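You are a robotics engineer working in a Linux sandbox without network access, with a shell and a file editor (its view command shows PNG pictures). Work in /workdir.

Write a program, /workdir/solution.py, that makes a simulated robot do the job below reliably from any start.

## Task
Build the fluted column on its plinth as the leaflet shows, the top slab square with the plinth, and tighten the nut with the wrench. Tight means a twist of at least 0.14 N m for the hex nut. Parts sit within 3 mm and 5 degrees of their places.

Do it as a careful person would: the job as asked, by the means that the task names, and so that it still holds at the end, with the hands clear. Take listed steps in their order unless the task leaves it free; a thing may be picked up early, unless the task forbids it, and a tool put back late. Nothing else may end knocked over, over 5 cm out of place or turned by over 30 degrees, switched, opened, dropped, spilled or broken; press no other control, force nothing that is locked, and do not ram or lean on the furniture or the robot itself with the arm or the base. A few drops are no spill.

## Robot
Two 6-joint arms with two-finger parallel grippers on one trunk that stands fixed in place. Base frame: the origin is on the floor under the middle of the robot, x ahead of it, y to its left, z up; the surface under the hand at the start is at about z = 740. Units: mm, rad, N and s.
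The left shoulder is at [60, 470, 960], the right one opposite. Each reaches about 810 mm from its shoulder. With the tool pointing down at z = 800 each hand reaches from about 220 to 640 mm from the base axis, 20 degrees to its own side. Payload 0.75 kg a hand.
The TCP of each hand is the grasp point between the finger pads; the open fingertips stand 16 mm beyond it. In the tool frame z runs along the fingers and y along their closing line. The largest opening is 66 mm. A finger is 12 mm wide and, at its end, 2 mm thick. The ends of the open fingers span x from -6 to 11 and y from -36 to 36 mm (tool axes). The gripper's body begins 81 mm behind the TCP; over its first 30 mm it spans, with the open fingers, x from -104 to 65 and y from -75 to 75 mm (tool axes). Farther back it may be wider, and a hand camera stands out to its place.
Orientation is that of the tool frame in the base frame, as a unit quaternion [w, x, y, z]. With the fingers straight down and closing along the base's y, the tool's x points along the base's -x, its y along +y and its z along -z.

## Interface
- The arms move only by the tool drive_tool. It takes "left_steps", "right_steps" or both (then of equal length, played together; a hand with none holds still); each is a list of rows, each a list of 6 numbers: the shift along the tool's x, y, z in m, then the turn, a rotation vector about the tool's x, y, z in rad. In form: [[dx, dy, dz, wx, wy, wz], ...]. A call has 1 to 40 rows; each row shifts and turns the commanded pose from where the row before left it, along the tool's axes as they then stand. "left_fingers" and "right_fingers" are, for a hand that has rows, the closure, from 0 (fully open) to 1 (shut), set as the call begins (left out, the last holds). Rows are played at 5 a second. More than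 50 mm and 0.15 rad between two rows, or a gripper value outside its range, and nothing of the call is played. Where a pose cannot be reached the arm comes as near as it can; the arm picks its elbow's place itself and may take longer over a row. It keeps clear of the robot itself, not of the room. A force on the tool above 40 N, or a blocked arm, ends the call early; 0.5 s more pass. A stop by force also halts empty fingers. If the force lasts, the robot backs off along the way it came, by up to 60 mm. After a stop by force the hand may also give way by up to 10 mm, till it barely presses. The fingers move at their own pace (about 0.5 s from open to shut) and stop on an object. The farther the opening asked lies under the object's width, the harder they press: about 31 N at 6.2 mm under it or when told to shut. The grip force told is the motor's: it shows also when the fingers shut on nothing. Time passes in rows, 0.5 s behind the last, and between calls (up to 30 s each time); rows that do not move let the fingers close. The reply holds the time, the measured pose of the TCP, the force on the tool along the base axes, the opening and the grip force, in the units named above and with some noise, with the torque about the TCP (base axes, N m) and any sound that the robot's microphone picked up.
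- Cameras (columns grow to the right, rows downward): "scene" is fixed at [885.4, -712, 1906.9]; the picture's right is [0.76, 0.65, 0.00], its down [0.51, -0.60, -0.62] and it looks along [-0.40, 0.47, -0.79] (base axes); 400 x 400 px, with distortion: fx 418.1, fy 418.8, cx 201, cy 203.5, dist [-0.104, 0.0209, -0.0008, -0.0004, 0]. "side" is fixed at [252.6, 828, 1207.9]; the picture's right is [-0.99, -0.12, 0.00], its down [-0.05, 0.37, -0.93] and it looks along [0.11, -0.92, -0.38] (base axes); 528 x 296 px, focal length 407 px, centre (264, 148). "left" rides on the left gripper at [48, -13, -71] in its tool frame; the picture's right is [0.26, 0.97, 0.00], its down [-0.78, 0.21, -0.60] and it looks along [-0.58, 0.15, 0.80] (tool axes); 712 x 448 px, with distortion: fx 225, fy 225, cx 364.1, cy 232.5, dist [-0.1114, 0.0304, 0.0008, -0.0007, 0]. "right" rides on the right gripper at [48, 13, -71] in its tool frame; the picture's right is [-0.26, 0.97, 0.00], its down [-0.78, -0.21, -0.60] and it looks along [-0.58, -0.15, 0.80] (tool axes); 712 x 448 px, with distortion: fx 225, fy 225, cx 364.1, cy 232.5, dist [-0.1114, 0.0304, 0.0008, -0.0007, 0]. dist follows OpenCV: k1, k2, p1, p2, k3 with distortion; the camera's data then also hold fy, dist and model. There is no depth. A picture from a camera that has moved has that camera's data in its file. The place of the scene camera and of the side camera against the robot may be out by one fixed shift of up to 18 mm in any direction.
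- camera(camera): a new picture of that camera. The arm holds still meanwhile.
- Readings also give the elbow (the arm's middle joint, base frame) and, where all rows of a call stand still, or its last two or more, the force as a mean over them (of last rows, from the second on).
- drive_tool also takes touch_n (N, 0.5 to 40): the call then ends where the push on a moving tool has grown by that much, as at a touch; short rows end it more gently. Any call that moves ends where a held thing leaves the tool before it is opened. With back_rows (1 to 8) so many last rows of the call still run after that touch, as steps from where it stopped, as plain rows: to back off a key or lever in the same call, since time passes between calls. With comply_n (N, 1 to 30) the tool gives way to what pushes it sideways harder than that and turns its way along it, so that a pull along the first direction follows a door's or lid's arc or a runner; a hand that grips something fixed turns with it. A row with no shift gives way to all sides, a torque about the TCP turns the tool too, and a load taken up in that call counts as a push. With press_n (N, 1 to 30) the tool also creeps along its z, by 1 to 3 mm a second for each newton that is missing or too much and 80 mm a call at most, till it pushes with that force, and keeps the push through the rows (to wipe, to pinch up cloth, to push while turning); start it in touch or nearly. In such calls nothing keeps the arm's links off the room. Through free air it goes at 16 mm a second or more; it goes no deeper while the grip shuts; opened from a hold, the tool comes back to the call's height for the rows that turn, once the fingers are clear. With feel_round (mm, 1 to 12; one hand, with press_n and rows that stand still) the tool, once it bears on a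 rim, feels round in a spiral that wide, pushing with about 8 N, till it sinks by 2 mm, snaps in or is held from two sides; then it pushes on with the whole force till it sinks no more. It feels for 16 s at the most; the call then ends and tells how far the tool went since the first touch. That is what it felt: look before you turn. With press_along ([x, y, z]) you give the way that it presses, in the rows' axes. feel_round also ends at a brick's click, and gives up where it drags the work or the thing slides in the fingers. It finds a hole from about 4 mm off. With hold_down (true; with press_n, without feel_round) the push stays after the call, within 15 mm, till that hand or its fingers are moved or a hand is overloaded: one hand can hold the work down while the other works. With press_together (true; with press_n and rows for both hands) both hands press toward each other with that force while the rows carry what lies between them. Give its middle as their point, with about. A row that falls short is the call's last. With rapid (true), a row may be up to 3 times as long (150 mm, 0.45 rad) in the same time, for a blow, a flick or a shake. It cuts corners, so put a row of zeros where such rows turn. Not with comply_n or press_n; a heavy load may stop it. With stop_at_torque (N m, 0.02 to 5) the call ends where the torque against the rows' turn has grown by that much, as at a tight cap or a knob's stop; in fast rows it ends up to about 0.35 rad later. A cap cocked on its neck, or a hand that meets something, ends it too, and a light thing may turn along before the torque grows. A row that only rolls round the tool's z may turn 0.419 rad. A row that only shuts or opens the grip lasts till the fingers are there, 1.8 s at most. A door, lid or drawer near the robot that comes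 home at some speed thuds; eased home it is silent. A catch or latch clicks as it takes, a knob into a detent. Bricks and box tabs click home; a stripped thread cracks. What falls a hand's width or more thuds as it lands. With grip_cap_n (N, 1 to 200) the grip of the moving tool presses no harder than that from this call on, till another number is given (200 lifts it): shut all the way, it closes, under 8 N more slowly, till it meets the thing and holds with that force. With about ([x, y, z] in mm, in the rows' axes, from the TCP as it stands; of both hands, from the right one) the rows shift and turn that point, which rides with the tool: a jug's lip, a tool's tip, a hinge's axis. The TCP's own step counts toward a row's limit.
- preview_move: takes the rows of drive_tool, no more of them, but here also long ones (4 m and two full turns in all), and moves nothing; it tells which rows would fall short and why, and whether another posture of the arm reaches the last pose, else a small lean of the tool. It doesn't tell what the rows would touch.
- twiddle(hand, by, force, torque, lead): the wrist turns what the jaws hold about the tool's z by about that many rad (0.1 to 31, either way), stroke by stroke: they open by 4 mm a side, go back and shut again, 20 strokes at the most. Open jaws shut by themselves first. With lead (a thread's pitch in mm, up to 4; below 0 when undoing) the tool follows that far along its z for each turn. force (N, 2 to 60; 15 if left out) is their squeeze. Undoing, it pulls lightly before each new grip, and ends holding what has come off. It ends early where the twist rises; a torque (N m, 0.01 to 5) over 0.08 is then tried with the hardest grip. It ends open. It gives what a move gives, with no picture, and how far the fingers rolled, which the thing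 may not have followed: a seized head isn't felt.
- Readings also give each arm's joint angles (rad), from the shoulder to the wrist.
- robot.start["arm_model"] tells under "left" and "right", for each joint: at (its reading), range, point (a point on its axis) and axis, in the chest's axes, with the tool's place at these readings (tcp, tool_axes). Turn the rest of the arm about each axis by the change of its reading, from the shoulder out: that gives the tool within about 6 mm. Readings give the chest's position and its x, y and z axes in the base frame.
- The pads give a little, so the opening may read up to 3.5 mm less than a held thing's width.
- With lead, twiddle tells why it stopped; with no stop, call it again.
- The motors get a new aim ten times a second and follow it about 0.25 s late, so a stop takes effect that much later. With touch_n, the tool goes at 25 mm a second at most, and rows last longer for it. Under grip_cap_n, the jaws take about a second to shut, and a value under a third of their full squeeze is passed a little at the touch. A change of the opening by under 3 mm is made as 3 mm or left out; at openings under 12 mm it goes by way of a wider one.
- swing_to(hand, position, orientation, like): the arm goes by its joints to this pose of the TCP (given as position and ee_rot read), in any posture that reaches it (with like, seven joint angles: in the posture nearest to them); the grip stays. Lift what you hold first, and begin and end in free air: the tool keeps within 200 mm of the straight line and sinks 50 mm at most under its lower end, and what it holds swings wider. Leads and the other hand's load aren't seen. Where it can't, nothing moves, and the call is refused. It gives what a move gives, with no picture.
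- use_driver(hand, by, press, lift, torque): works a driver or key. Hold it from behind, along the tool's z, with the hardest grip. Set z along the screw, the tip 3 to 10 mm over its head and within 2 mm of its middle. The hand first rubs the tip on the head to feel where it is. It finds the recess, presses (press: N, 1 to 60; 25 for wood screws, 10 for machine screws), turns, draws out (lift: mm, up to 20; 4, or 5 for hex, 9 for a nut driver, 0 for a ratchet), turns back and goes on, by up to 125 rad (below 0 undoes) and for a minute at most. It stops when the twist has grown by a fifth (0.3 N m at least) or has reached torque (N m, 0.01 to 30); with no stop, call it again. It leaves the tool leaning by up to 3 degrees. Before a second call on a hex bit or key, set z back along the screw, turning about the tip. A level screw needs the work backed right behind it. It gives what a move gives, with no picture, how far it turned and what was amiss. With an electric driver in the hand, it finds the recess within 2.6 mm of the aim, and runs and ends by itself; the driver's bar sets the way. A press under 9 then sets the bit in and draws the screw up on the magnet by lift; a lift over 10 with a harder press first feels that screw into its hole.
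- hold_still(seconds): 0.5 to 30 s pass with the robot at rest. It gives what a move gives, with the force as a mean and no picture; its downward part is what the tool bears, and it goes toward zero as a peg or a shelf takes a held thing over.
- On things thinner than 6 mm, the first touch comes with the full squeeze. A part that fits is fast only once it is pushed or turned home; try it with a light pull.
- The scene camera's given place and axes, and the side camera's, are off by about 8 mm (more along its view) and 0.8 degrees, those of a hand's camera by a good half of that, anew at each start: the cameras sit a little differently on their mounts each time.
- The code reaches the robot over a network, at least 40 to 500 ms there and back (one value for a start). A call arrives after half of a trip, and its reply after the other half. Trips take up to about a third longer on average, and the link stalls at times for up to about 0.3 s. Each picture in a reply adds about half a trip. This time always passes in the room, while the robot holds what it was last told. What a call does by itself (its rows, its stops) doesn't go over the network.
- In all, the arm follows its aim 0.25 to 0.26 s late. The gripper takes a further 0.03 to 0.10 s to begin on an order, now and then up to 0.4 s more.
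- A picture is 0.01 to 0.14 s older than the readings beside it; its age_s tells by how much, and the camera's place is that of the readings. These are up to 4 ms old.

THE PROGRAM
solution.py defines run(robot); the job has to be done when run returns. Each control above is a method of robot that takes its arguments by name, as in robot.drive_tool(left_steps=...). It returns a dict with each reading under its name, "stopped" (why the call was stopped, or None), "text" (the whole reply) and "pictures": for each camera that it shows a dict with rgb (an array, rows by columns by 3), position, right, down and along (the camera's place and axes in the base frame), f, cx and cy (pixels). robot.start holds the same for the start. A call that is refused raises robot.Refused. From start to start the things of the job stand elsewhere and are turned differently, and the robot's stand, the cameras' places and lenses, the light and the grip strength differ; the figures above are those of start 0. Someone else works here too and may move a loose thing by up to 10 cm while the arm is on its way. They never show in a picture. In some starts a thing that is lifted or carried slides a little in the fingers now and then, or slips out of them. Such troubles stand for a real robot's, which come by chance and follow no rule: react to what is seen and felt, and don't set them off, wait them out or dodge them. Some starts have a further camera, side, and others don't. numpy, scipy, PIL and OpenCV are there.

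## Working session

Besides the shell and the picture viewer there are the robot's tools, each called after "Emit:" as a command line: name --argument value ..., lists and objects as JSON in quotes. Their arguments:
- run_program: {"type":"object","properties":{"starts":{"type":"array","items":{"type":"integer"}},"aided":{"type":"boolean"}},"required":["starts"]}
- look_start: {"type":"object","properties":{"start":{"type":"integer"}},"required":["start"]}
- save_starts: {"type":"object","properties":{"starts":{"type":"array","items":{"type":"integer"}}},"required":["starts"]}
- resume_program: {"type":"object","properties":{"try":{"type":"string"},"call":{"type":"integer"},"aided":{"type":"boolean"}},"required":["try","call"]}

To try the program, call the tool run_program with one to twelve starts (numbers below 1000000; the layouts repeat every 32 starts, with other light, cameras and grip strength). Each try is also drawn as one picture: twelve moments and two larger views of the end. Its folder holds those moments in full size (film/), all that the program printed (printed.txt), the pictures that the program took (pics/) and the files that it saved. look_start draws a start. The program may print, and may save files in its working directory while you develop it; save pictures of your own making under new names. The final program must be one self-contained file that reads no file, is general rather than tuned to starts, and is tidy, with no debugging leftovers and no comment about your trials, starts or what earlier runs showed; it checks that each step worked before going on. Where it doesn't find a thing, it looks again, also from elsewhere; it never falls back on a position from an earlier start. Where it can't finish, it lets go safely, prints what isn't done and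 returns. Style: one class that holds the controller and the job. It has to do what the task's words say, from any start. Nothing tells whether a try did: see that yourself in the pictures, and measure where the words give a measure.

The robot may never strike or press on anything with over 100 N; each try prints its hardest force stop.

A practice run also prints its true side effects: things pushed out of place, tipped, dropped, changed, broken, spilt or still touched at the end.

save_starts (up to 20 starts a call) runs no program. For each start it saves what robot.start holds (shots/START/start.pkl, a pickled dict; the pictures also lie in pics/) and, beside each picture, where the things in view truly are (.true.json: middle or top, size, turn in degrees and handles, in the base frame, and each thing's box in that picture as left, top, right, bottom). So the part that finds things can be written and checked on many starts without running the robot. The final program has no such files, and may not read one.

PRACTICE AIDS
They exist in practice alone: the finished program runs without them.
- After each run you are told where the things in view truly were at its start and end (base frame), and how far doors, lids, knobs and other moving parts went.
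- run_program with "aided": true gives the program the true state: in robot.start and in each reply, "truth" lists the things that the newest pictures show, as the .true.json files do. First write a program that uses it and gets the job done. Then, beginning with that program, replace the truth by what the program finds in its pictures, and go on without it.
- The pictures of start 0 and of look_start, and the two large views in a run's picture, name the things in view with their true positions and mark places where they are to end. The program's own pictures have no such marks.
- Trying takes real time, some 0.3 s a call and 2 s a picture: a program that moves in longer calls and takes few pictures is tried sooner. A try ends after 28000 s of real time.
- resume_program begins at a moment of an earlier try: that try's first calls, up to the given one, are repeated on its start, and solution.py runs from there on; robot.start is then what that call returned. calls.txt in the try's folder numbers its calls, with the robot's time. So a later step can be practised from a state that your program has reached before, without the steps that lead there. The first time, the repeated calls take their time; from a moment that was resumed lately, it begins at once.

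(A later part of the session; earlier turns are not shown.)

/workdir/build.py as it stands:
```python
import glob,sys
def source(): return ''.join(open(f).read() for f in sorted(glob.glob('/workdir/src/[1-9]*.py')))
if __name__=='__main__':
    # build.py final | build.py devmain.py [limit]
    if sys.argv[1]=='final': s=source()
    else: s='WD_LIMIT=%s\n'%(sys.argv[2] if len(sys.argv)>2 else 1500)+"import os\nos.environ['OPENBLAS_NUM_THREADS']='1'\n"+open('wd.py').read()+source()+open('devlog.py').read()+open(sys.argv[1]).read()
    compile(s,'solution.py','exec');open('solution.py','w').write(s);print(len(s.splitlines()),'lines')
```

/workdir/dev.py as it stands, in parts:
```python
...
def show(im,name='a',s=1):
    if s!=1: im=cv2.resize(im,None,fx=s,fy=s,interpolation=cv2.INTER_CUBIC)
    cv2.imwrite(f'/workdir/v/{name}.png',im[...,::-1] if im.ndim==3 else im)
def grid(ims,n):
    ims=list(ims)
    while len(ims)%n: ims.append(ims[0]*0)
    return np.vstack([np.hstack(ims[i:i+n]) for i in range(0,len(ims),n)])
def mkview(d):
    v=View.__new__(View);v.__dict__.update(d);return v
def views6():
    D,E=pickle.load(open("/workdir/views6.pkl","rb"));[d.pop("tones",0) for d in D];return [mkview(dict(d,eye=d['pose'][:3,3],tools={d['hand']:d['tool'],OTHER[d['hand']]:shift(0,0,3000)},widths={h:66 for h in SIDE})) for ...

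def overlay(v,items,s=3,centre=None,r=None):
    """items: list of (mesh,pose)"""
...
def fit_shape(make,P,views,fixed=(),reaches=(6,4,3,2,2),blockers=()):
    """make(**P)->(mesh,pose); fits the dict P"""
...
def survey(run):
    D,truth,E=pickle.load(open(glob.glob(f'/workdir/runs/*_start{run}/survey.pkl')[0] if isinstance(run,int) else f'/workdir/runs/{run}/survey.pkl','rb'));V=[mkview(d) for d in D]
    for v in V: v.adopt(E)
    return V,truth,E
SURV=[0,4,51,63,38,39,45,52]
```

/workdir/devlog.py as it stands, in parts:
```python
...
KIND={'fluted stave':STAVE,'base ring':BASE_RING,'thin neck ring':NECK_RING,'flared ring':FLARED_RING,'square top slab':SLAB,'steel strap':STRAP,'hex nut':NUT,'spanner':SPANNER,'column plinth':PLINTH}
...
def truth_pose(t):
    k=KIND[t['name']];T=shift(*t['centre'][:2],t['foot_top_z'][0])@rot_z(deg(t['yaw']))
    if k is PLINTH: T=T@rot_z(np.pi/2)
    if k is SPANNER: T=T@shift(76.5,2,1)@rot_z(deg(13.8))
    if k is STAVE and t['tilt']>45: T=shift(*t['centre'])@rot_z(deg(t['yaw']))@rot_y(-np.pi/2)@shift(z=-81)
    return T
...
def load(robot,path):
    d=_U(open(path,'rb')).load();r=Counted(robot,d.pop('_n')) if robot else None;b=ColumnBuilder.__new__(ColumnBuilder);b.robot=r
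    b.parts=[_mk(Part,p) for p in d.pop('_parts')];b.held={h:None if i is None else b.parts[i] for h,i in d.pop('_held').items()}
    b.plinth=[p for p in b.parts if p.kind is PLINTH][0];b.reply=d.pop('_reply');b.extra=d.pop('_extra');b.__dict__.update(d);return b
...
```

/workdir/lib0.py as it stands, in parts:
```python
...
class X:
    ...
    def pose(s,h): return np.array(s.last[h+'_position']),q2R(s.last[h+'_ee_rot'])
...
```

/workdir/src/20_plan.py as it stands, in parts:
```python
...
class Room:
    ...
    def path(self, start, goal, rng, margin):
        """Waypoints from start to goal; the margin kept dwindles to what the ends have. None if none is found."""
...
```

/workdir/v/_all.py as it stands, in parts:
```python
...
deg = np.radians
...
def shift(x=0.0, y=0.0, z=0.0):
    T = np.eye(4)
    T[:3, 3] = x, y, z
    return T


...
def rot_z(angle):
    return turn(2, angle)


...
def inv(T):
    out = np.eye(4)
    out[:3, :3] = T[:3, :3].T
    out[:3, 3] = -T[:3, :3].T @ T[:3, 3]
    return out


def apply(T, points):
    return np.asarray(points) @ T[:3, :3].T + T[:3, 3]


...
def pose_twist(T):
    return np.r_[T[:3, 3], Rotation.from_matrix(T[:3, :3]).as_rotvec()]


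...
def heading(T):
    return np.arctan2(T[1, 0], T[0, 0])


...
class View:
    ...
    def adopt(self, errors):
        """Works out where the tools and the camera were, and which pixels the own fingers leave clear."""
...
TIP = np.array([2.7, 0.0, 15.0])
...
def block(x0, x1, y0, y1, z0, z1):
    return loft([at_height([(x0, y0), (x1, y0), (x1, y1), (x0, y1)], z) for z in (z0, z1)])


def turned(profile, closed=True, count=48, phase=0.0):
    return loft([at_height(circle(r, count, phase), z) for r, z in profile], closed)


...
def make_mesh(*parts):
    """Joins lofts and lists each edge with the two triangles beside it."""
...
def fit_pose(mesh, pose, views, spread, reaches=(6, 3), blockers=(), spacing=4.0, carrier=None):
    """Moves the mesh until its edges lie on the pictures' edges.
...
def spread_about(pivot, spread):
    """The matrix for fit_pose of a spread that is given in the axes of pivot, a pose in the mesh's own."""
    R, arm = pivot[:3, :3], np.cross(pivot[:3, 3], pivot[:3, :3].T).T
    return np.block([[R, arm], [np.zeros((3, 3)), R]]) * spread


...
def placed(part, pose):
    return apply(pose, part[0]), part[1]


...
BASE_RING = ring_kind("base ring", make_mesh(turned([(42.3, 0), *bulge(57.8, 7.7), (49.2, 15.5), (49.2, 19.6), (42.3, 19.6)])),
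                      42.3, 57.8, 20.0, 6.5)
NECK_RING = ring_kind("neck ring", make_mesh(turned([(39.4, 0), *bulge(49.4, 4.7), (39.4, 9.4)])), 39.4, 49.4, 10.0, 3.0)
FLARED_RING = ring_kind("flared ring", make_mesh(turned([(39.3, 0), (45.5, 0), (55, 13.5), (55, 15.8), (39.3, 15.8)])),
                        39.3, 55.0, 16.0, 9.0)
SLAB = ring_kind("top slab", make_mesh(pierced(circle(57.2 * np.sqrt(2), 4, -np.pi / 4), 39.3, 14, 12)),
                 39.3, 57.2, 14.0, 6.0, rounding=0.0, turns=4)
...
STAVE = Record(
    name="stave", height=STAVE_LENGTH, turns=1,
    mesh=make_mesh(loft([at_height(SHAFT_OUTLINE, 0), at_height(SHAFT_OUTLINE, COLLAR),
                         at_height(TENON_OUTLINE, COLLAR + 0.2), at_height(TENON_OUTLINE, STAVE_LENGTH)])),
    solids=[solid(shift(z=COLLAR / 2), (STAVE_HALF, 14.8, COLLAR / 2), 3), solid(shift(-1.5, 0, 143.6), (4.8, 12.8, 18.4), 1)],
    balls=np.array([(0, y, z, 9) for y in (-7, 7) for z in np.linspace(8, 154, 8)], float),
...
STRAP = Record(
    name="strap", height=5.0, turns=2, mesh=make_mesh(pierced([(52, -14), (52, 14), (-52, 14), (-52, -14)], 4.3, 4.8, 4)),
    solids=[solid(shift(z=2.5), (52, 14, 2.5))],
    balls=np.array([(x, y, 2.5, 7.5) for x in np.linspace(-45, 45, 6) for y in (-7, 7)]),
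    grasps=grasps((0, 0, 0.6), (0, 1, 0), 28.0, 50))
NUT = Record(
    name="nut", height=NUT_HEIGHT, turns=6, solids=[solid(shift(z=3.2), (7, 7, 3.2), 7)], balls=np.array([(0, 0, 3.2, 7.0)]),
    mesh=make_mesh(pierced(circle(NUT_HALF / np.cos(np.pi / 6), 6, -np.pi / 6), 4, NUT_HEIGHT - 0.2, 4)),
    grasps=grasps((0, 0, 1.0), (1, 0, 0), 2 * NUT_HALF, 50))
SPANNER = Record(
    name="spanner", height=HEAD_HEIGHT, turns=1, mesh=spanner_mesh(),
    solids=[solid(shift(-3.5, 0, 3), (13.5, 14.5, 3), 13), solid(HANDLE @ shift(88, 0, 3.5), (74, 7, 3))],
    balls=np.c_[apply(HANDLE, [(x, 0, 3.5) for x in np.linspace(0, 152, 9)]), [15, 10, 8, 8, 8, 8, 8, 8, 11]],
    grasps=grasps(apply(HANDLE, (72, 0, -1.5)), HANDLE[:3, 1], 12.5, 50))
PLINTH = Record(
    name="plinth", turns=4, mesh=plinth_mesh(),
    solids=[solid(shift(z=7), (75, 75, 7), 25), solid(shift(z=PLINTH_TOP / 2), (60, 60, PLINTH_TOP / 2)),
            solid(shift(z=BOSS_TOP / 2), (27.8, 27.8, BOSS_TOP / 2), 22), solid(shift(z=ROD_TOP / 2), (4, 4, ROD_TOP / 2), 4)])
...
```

```bash
cd /workdir && cat >> dev.py <<'E'
def shots(run):
    S=pickle.load(open(f'/workdir/runs/{run}/shots.pkl','rb'));out=[]
    for s in S:
        f=glob.glob(f'/workdir/runs/{run}/pics/{s["n"]:03d}_{s["view"]["hand"]}.png') or sorted(glob.glob(f'/workdir/runs/{run}/pics/{s["n"]+1:03d}_{s["view"]["hand"]}.png'))
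        if not f: print('missing',s['n']);continue
        v=mkview(dict(s['view'],rgb=np.ascontiguousarray(cv2.imread(f[0])[...,::-1])));v.adopt(s['errors']);v.n=s['n'];v.truth=s['truth'];v.errors=s['errors']
        K={k.name:k for k in (STAVE,BASE_RING,NECK_RING,FLARED_RING,SLAB,STRAP,NUT,SPANNER,PLINTH)}
        v.items=[(K[n],v.tools[h[0]]@ih if h else P,h,ih) for n,P,ih,h,ft in s['parts']];out.append(v)
    return out
def ov(v,s=1.5,**k): 
    im=overlay(v,[(kd.mesh,P) for kd,P,h,ih in v.items],s,**k);cv2.putText(im,'%d %s'%(v.n,v.hand),(5,20),0,.7,(255,255,0),2);return im
E
head -8 runs/010_start45/printed.txt;head -8 runs/010_start52/printed.txt; ls runs/010_start0/pics; python3 - <<'E'
from dev import *
S=shots('010_start0');print([v.n for v in S]);show(grid([ov(v,1) for v in S]+[S[-1].rgb],2))
E
```

```text
plinth [466.21  38.98 738.14] -0.16576914454517913
  10    18s check   base ring score 0.75 n284 moved [-0.06 -0.76  0.38 -0.1   0.04 -0.32] TRUE c[ 0.85 -0.99 -0.11] yaw 19.0 tilt 0
  22    35s take    base ring right w15.5 lean -30 cost 3.6 width 14.2 at [ 331.74 -172.62  738.54]
  26    45s gauge   score 0.62 n316 doubt [0.21 0.12 0.24] moved [-0.66  3.96  1.55  1.59  2.35 -3.3 ]
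  35    57s guide   to z30.0 calls 9 miss [ 0.06  0.9  -0.14 -0.18  0.06  0.84] F[-7.8, -10.1, 2.0]
  36    59s guide   to z24.0 calls 1 miss [ 0.31 -0.6   1.59 -0.27  0.18  0.14] F[-6.4, -8.4, 1.3]
  39    64s check   base ring score 0.72 n273 moved [-0.19 -0.91  1.73 -0.14 -0.11 -0.55] TRUE c[-0.53 -0.74  0.47] yaw -46.0 tilt 0
  45    75s check   stave score 0.74 n150 moved [-0.7   0.99  0.17  0.02  0.02 -0.21] TRUE c[ 0.54 -1.48  0.88] yaw -54.0 tilt 0
plinth [ 467.23 -110.9   738.85] -0.5949188425834853
  10    15s check   base ring score 0.73 n302 moved [ 1.32  0.53  0.74 -0.02  0.2  -0.25] TRUE c[ 0.2  -2.54 -0.05] yaw -73.0 tilt 0
  20    27s take    base ring right w15.5 lean -30 cost 3.7 width 14.5 at [ 294.28 -275.6   739.08]
  24    37s gauge   score 0.56 n318 doubt [0.15 0.1  0.18] moved [ 0.28  3.05  1.36  0.19  1.4  -2.55]
  30    44s guide   to z30.0 calls 6 miss [-0.01  0.42 -0.57  0.17 -0.39  0.42] F[-2.9, -2.1, 0.1]
  31    45s guide   to z24.0 calls 1 miss [ 0.34 -1.12  1.68 -0.2   0.09 -0.1 ] F[1.7, 1.3, 3.1]
  34    49s check   base ring score 0.66 n282 moved [ 0.26 -2.    1.15  0.15 -0.18 -0.05] TRUE c[ 0.23 -3.03  1.05] yaw 68.0 tilt 0
  38    56s check   stave score 0.72 n109 moved [-2.88  2.61  0.43 -0.07  0.13  0.8 ] TRUE c[ 1.47 -2.33 -0.35] yaw -29.0 tilt 0
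000_left.json
000_left.png
000_right.json
000_right.png
000_scene.json
000_scene.png
000_side.json
000_side.png
013_right.json
013_right.png
030_right.json
030_right.png
034_left.json
034_left.png
038_left.json
038_left.png
missing 10
missing 24
missing 27
missing 30
[]Traceback (most recent call last):
  File "<stdin>", line 2, in <module>
IndexError: list index out of range
```

View /workdir/v/a.png

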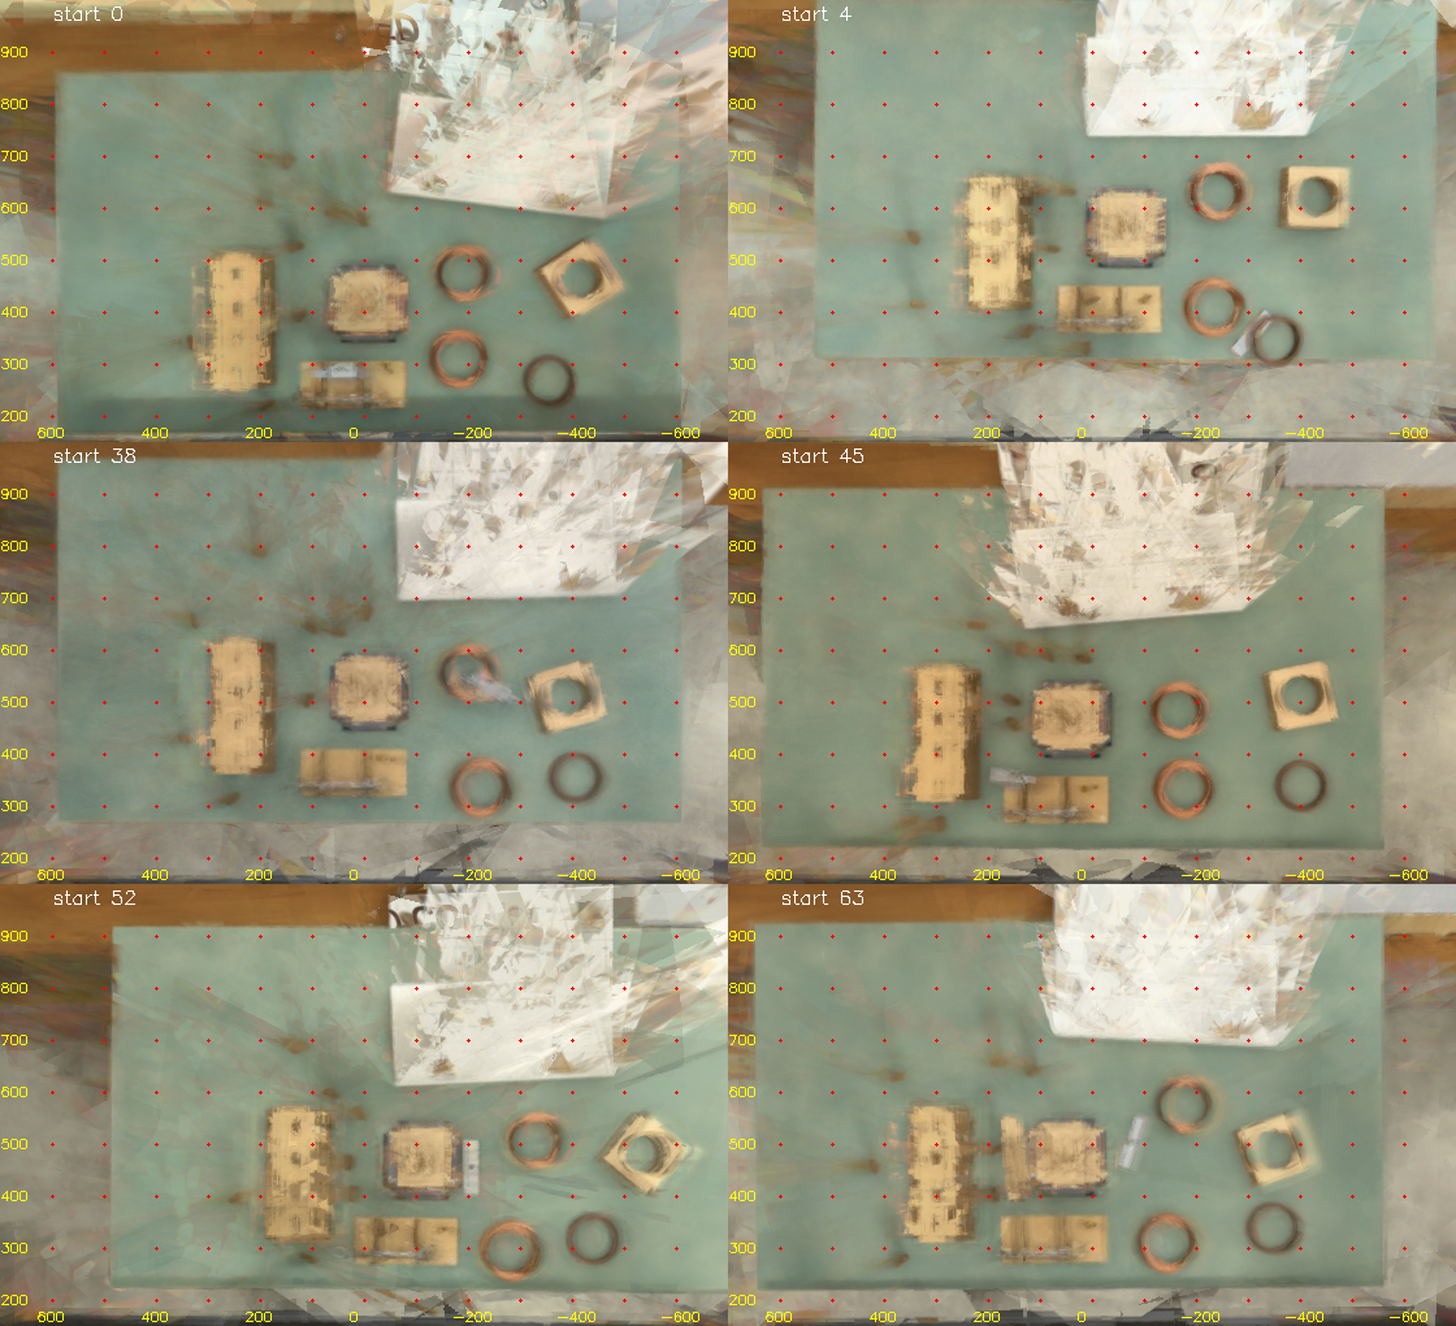

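```bash
cd /workdir && python3 - <<'E'
s=open('dev.py').read()
a=s.index("    for s in S:\n        f=glob");b=s.index("        v=mkview(dict(s['view']")
s=s[:a]+"""    F=sorted([f for f in glob.glob(f'/workdir/runs/{run}/pics/*.png') if not os.path.basename(f).startswith('000') and ('left' in f or 'right' in f)],key=lambda f:int(os.path.basename(f).split('_')[0]))
    for s,f in zip(S,F[len(F)-len(S):]):
        f=[f]
"""+s[b:]
open('dev.py','w').write(s)
E
python3 - <<'E'
from dev import *
S=shots('010_start0');print([v.n for v in S]);show(grid([ov(v,1) for v in S],2))
E
```

```text
[10, 24, 27, 30]
```

View /workdir/v/a.png

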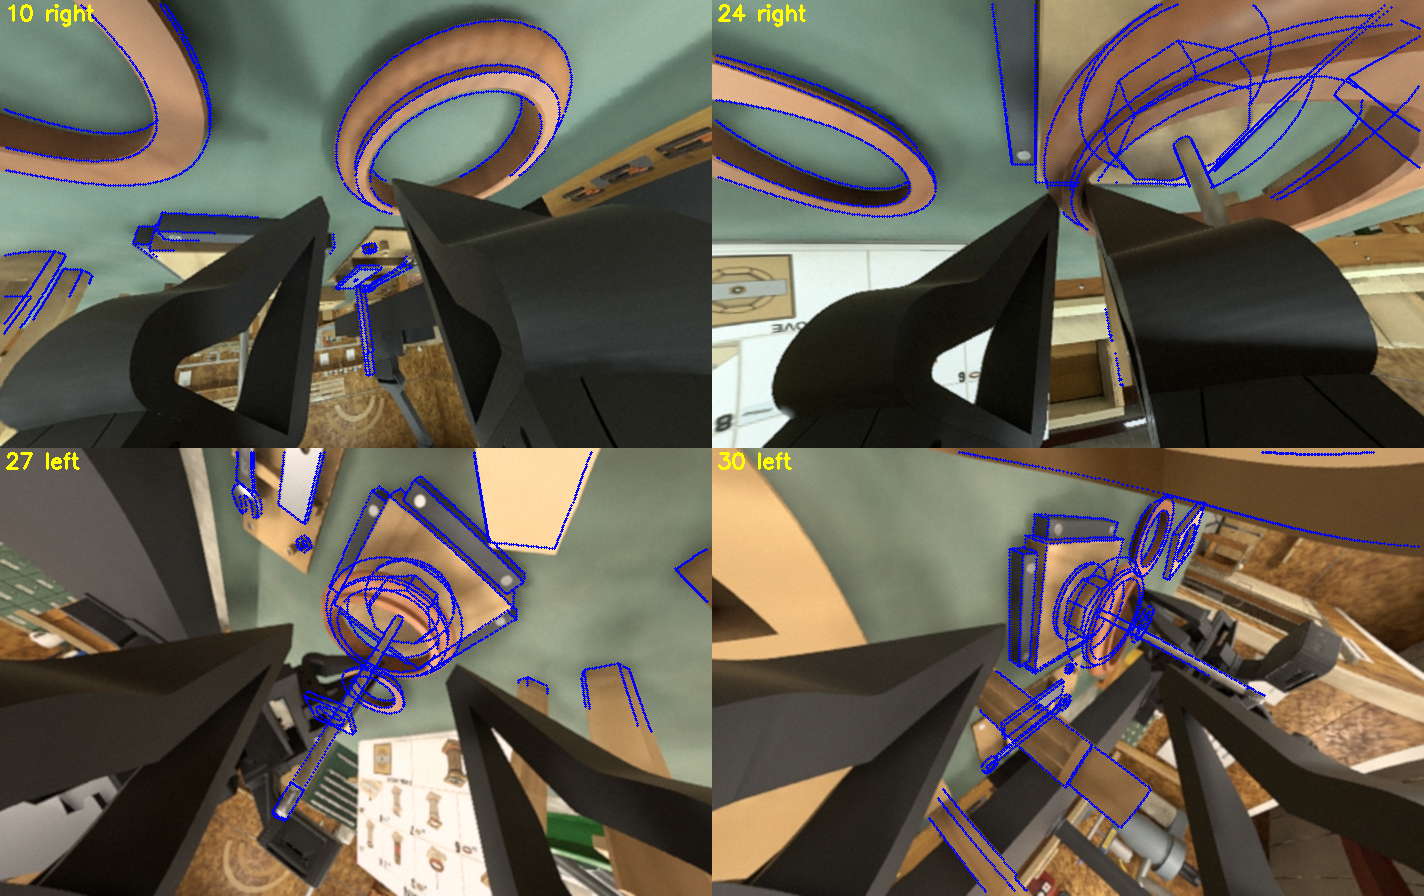

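```bash
cd /workdir && cat > t19.py <<'E'
from dev import *
def six(T): return pose_twist(T)*[1,1,1,57.3,57.3,57.3]
ims=[]
for run in ('010_start45','010_start52'):
    S=shots(run);groups=[]
    for v in S:
        held=[it for it in v.items if it[2]]
        if held:
            if v.hand==held[0][2][0]: groups.append([v])
            else: groups[-1].append(v)
    for g in groups:
        kind,P,h,ih=[it for it in g[0].items if it[2]][0];h=h[0]
        bl=[(k.mesh,P) for k,P,hh,_ in g[0].items if not hh]
        sp=spread_about(inv(ih) @ shift(*TIP), [1.5, 0.7, 1.5, 0.06, 0.05, 0.04])
        F=[fit_pose(kind.mesh,ih,g[:n],sp,(12,6,3,3),bl,carrier=h) for n in range(1,len(g)+1)]
        print(run,g[0].n,kind.name,'lean %.0f'%np.degrees(np.arctan2(ih[0,2],-ih[2,2])))
        for f in F: print('    ',six(inv(F[-1].pose)@f.pose),'score %.2f n%d'%(f.score,f.count),f.doubt[:3])
        if kind is STAVE and len(ims)<12:
            for v in (g+g[-1:]*2)[:3]: ims.append(cv2.resize(overlay(v,[(kind.mesh,v.tools[h]@F[-1].pose)],1),None,fx=.7,fy=.7,interpolation=cv2.INTER_AREA))
show(grid(ims,3))
E
python3 t19.py
```

```text
010_start45 26 base ring lean -30
     [0. 0. 0. 0. 0. 0.] score 0.62 n316 [0.21 0.12 0.24]
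010_start45 59 stave lean -30
     [-0.3   0.24  0.58  0.27  0.11  0.16] score 0.71 n163 [0.21 0.63 0.57]
     [-0.09 -0.92 -0.03 -0.37  0.03  0.15] score 0.68 n356 [0.17 0.39 0.13]
     [0. 0. 0. 0. 0. 0.] score 0.68 n451 [0.16 0.19 0.12]
010_start45 100 stave lean 20
     [ 1.   -1.46 -0.72 -0.39 -0.27  0.45] score 0.75 n33 [0.72 0.81 1.06]
     [ 0.25 -1.59 -1.03 -0.42 -0.06 -0.36] score 0.57 n271 [0.19 0.74 0.52]
     [0. 0. 0. 0. 0. 0.] score 0.57 n354 [0.16 0.21 0.33]
010_start45 143 stave lean -20
     [ 0.02  0.21  0.15 -0.2  -0.1  -0.07] score 0.61 n100 [0.31 0.81 0.71]
     [0. 0. 0. 0. 0. 0.] score 0.62 n276 [0.25 0.23 0.23]
010_start45 176 stave lean 10
     [ 1.98 -2.51 -1.06 -0.75 -0.58 -0.41] score 0.73 n45 [0.49 0.81 1.02]
     [ 1.64 -2.32  0.14 -0.78 -0.6  -0.83] score 0.56 n196 [0.41 0.54 0.24]
     [0. 0. 0. 0. 0. 0.] score 0.54 n287 [0.21 0.26 0.2 ]
010_start52 24 base ring lean -30
     [0. 0. 0. 0. 0. 0.] score 0.56 n318 [0.15 0.1  0.18]
010_start52 54 stave lean -29
     [-0.6  -1.92 -0.08 -0.68  0.21  0.31] score 0.75 n97 [0.25 0.7  0.69]
     [-0.49 -1.24  0.29 -0.19  0.13  0.52] score 0.67 n230 [0.24 0.32 0.3 ]
     [0. 0. 0. 0. 0. 0.] score 0.50 n369 [0.23 0.24 0.26]
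010_start52 92 stave lean -40
     [-0.04 -1.76  1.05 -1.43  0.1   0.09] score 0.77 n155 [0.28 2.15 0.49]
     [-0.21 -3.93 -0.21 -1.48  0.13  0.59] score 0.67 n285 [0.22 0.36 0.21]
     [0. 0. 0. 0. 0. 0.] score 0.49 n436 [0.21 0.3  0.21]
010_start52 122 stave lean -39
     [-0.15  0.65 -0.94 -0.66  0.11  1.11] score 0.68 n120 [0.45 2.47 0.58]
     [ 0.17  2.04 -0.86 -0.26 -0.02  1.35] score 0.62 n271 [0.18 0.75 0.37]
     [0. 0. 0. 0. 0. 0.] score 0.52 n384 [0.2  0.4  0.22]
010_start52 163 stave lean -0
     [ 0.7   3.85 -1.15  0.22 -0.2   3.74] score 0.66 n56 [0.44 0.96 1.05]
     [ 0.32  3.47  0.34  1.23 -0.18  1.65] score 0.56 n107 [0.44 0.95 0.43]
     [0. 0. 0. 0. 0. 0.] score 0.57 n177 [0.45 0.48 0.46]
```

View /workdir/v/a.png

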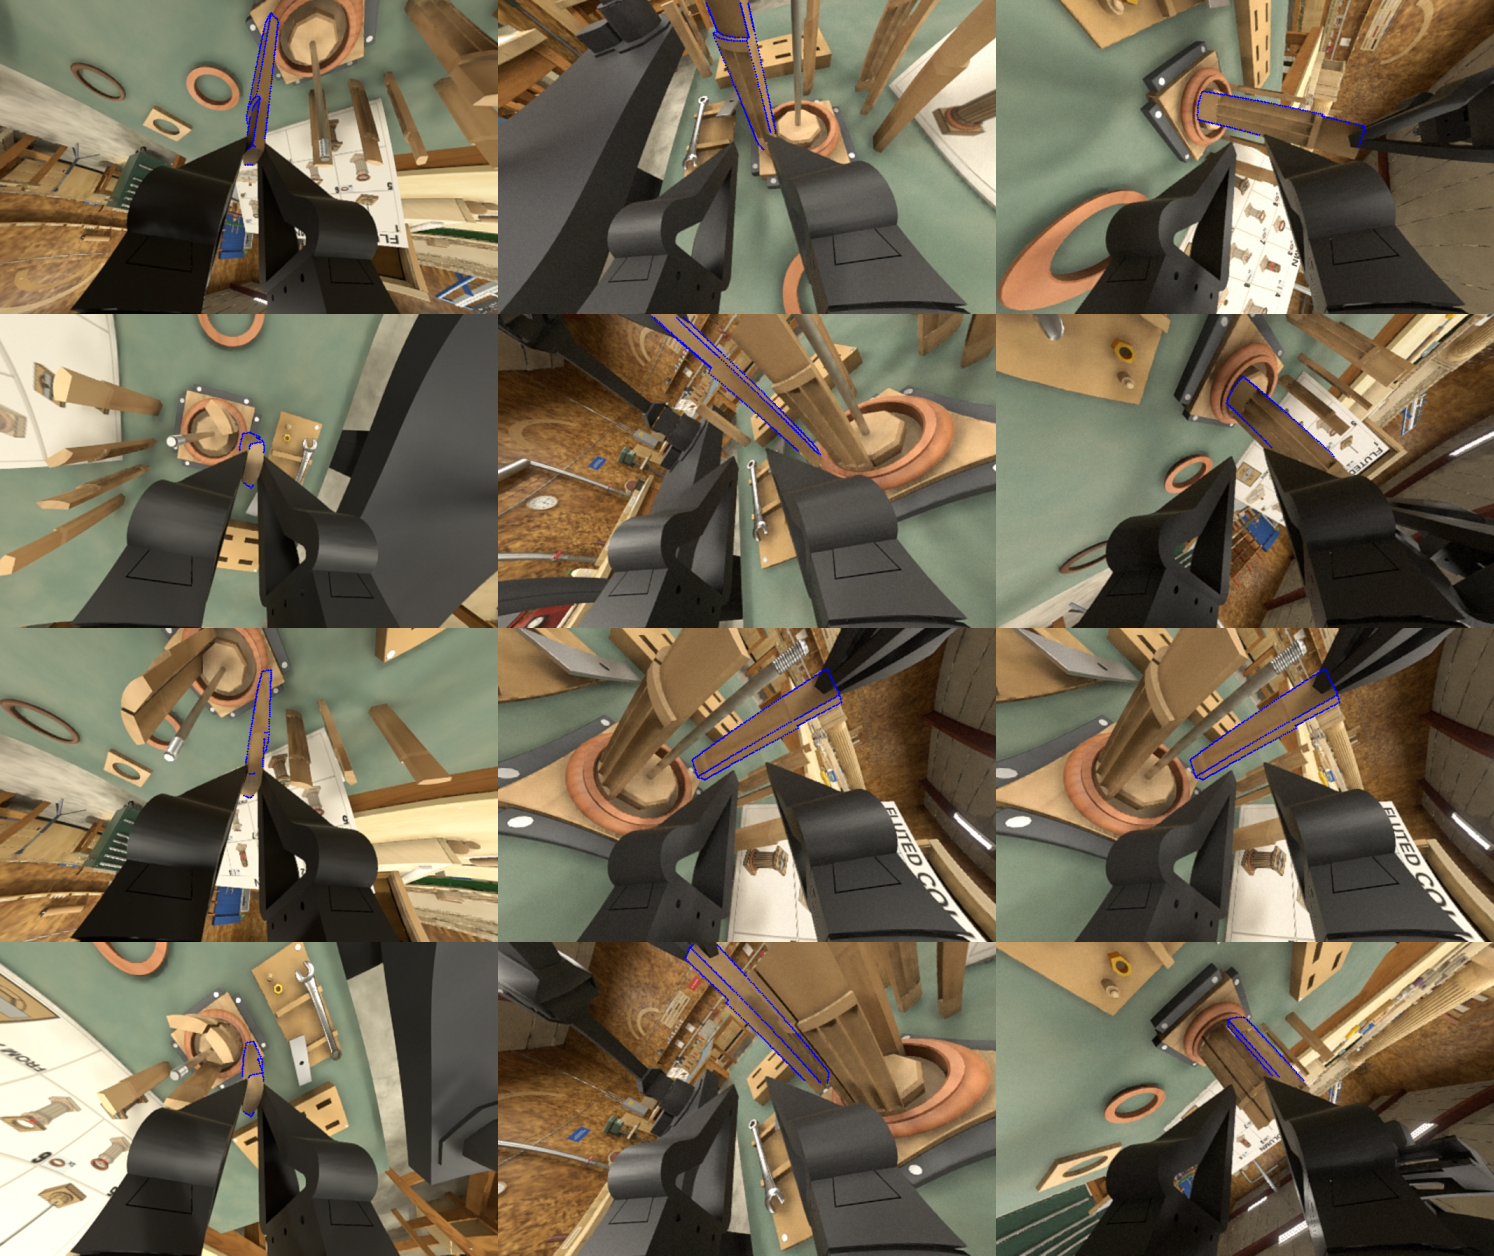

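```bash
cd /workdir && cat > t20.py <<'E'
from dev import *
def six(T): return pose_twist(T)*[1,1,1,57.3,57.3,57.3]
ims=[]
for run,ns in (('010_start45',(100,103,106,176,179,182)),('010_start52',(92,96,99,163,166,169))):
    S=[v for v in shots(run)]
    print([v.n for v in S])
    for v in S:
        if v.n in ns:
            kind,P,h,ih=[it for it in v.items if it[2]][0];h=h[0]
            if v.hand==h:
                sp=spread_about(inv(ih) @ shift(*TIP), [1.5, 0.7, 1.5, 0.06, 0.05, 0.04]);own=fit_pose(kind.mesh,ih,[v],sp,(12,6,3,3),[],carrier=h).pose
            T=v.tools[h]@own
            pl=[(k.mesh,P) for k,P,hh,_ in v.items if k is BASE_RING]
            ims.append(overlay(v,[(kind.mesh,T)]+pl,3,apply(T,(0,0,40)),75))
show(grid(ims,3))
E
python3 t20.py
```

```text
[10, 26, 39, 45, 59, 62, 65, 78, 84, 100, 103, 106, 119, 125, 143, 146, 159, 165, 176, 179, 182, 195]
[10, 24, 34, 38, 54, 57, 61, 74, 80, 92, 95, 99, 105, 111, 122, 125, 128, 141, 147, 163, 166, 169, 176]
```

View /workdir/v/a.png

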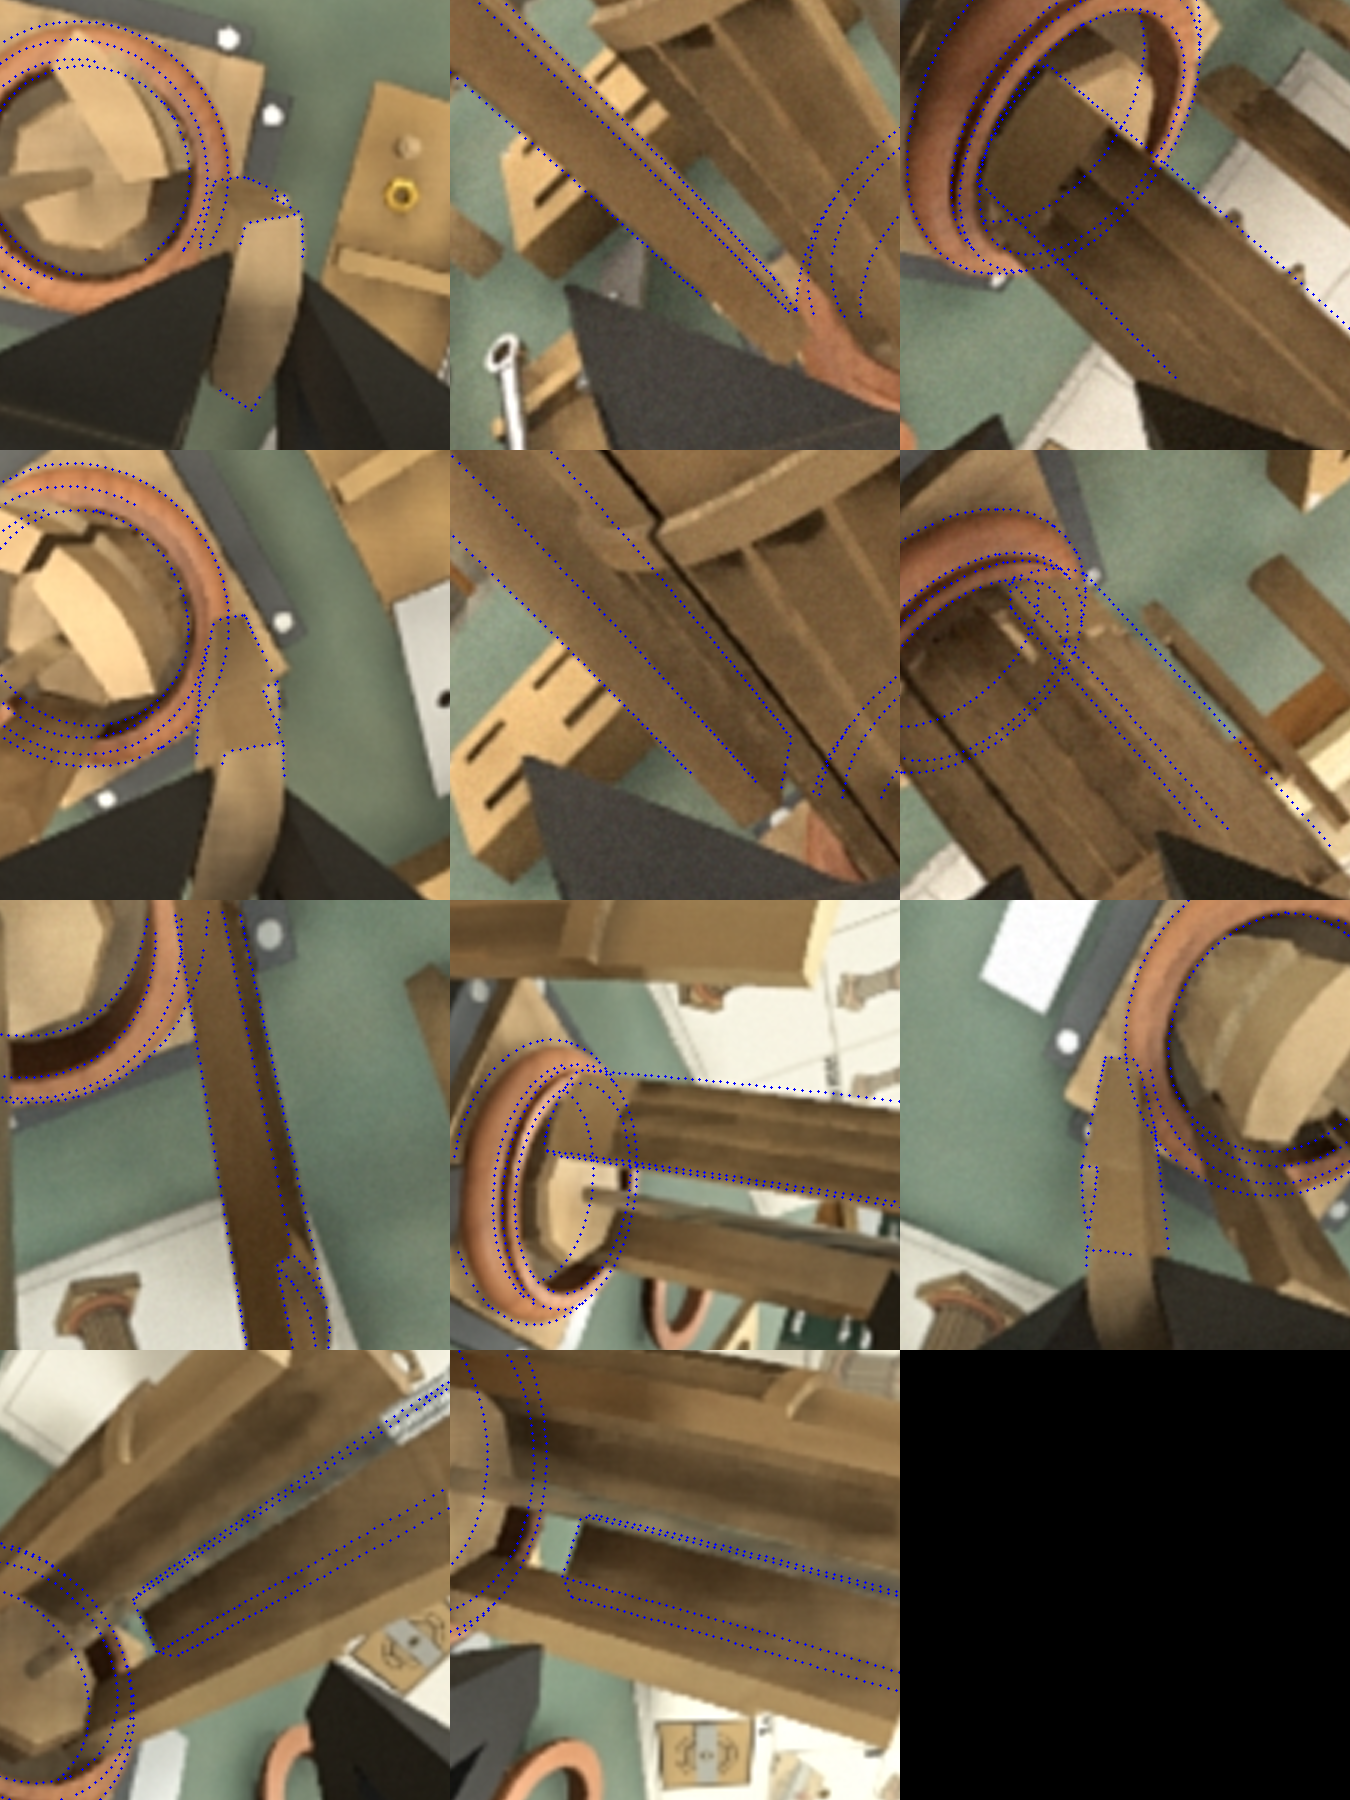

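```bash
cd /workdir && cat > t21.py <<'E'
from dev import *
exec(open('devlog.py').read())
def make(x,y,a,top,step,b1,b2,rod,strip,half,ap,ap2,rs,z0):
    corner = 1 / np.cos(np.pi / 8)
    boss = turned([(ap * corner, step), (ap * corner, b1), (ap2 * corner, b2)], False, 8, np.pi / 8)
    rodm = turned([(3.7, b2), (3.7, rod-16.6), (4, rod-16.5), (4, rod - 1), (3, rod)], False, 16)
    strips = [placed(block(60.5, 74.7, -52, 52, z0, strip), rot_z(k * np.pi / 2)) for k in range(4)]
    return make_mesh(block(-half,half,-half,half, z0, top), turned([(rs, top), (rs, step)], False),boss, rodm, *strips),shift(x,y,Z)@rot_z(deg(a))
for n in SURV:
    V,truth,E=survey(n);t=[t for t in truth if t['name']=='column plinth'][0];T=truth_pose(t)
    f=fit_pose(PLINTH.mesh,T,V,[4,4,1.5,.001,.001,.1],(6,3,2));G=f.pose@inv(T)
    Z=[];P=[]
    for t in truth:
        k=KIND[t['name']]
        if k in(STAVE,BASE_RING,FLARED_RING,SLAB) and t['tilt']<2 and t['foot_top_z'][0]==740:
            g=fit_pose(k.mesh,G@truth_pose(t),V,[3,3,3,.001,.001,.05],(3,2,2));P.append((k.name[:2],round(g.pose[2,3]-f.pose[2,3],1)));Z.append(g.pose[2,3])
    print(n,f.pose[:3,3],P);Z=np.median(Z)
    fit_shape(make,dict(x=f.pose[0,3],y=f.pose[1,3],a=np.degrees(heading(f.pose)),top=23,step=27,b1=42,b2=46.4,rod=210,strip=15,half=60.2,ap=28.4,ap2=26.2,rs=41.2,z0=1),V,reaches=(3,2,2))
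E
python3 t21.py 2>&1 | sed 's/np.float64//g'
```

```text
0 [414.18  -7.14 740.72] [('st', (-0.8)), ('st', (-0.7)), ('st', (-0.8)), ('st', (-0.9)), ('st', (-0.7)), ('st', (-0.5)), ('st', (-1.1)), ('st', (-0.4)), ('ba', (-0.5)), ('fl', (-0.9)), ('to', (-1.1))]
score 0.56 x=414.14(0.1) y=-7.15(0.1) a=0.30(0.1) top=23.33(0.2) step=27.66(0.4) b1=41.81(2.0) b2=44.42(0.4) rod=209.78(0.2) strip=14.26(0.2) half=60.44(0.1) ap=28.23(0.3) ap2=28.17(0.3) rs=40.07(0.2) z0=1.53(0.4)
4 [558.71 -63.01 739.12] [('st', (-1.1)), ('st', (-0.4)), ('st', (-1.6)), ('st', (-0.1)), ('st', (-1.2)), ('st', (-1.2)), ('st', (-0.5)), ('ba', (0.3)), ('fl', (-1.4)), ('to', (-1.6))]
score 0.57 x=558.69(0.1) y=-62.95(0.1) a=-0.19(0.1) top=23.34(0.2) step=28.20(0.3) b1=42.03(2.0) b2=44.42(0.3) rod=209.52(0.2) strip=14.55(0.2) half=60.32(0.1) ap=28.44(0.3) ap2=28.24(0.3) rs=40.31(0.2) z0=2.07(0.3)
51 [514.15  -7.26 744.1 ] [('st', (-1.6)), ('st', (-2.7)), ('st', (-0.2)), ('st', (0.8)), ('st', (0.4)), ('st', (0.0)), ('st', (0.4)), ('ba', (-1.1)), ('fl', (-0.3)), ('to', (-1.5))]
score 0.58 x=513.88(0.1) y=-7.22(0.1) a=0.33(0.1) top=22.67(0.2) step=28.22(0.3) b1=40.58(1.5) b2=43.78(0.4) rod=208.98(0.2) strip=13.93(0.2) half=60.58(0.1) ap=28.94(0.3) ap2=28.10(0.3) rs=41.09(0.2) z0=0.90(0.3)
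63 [471.42  44.61 743.92] [('st', (-0.1)), ('st', (-1.0)), ('st', (-1.9)), ('st', (-0.2)), ('st', (0.3)), ('st', (-1.1)), ('st', (-0.7)), ('ba', (-0.7)), ('fl', (-0.1)), ('to', (0.3))]
score 0.51 x=471.14(0.1) y=44.66(0.1) a=0.57(0.1) top=23.16(0.2) step=28.05(0.4) b1=42.00(2.0) b2=44.01(0.4) rod=209.20(0.2) strip=13.65(0.2) half=60.99(0.1) ap=28.81(0.3) ap2=28.73(0.3) rs=40.55(0.2) z0=1.18(0.4)
38 [517.09  -9.47 741.47] [('st', (-1.1)), ('st', (-0.9)), ('st', (-1.5)), ('st', (-1.6)), ('st', (-1.8)), ('st', (-1.1)), ('st', (-1.6)), ('st', (-1.0)), ('ba', (-0.3)), ('fl', (-0.7)), ('to', (-0.3))]
score 0.55 x=516.97(0.1) y=-9.46(0.1) a=-0.08(0.1) top=23.28(0.2) step=28.79(0.4) b1=40.73(1.5) b2=44.36(0.4) rod=209.52(0.2) strip=14.50(0.2) half=60.72(0.1) ap=28.76(0.3) ap2=27.79(0.3) rs=41.16(0.2) z0=1.91(0.3)
Traceback (most recent call last):
  File "/workdir/t21.py", line 14, in <module>
    k=KIND[t['name']]
      ~~~~^^^^^^^^^^^
KeyError: 'column leaflet'
```

```bash
cd /workdir && cat > t22.py <<'E'
exec(open('t21.py').read().split('for n in SURV')[0])
V6,_=views6();V=V6[9:18];Z=0
def mk(z,**k):
    m,T=make(**k);return m,shift(z=z)@T
P=fit_shape(mk,dict(x=415,y=-10,z=738.5,a=0,top=24,step=28,b1=43,b2=47.4,rod=210,strip=15,half=60.2,ap=28.4,ap2=26.2,rs=41.2,z0=2),V,fixed=('top',),reaches=(8,6,4,3,2,2))
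m,T=mk(**P);show(grid([overlay(V6[i],[(m,T)],4,apply(T,(0,0,35)),60) for i in (9,10,11,12,13,14)],3))
E
python3 t22.py
```

```text
score 0.58 x=414.79(0.0) y=-5.68(0.0) z=737.69(0.0) a=0.47(0.0) step=27.02(0.1) b1=41.56(0.6) b2=47.03(0.1) rod=211.20(0.1) strip=15.83(0.1) half=60.29(0.0) ap=28.48(0.1) ap2=26.19(0.1) rs=41.01(0.1) z0=1.50(0.1)
```

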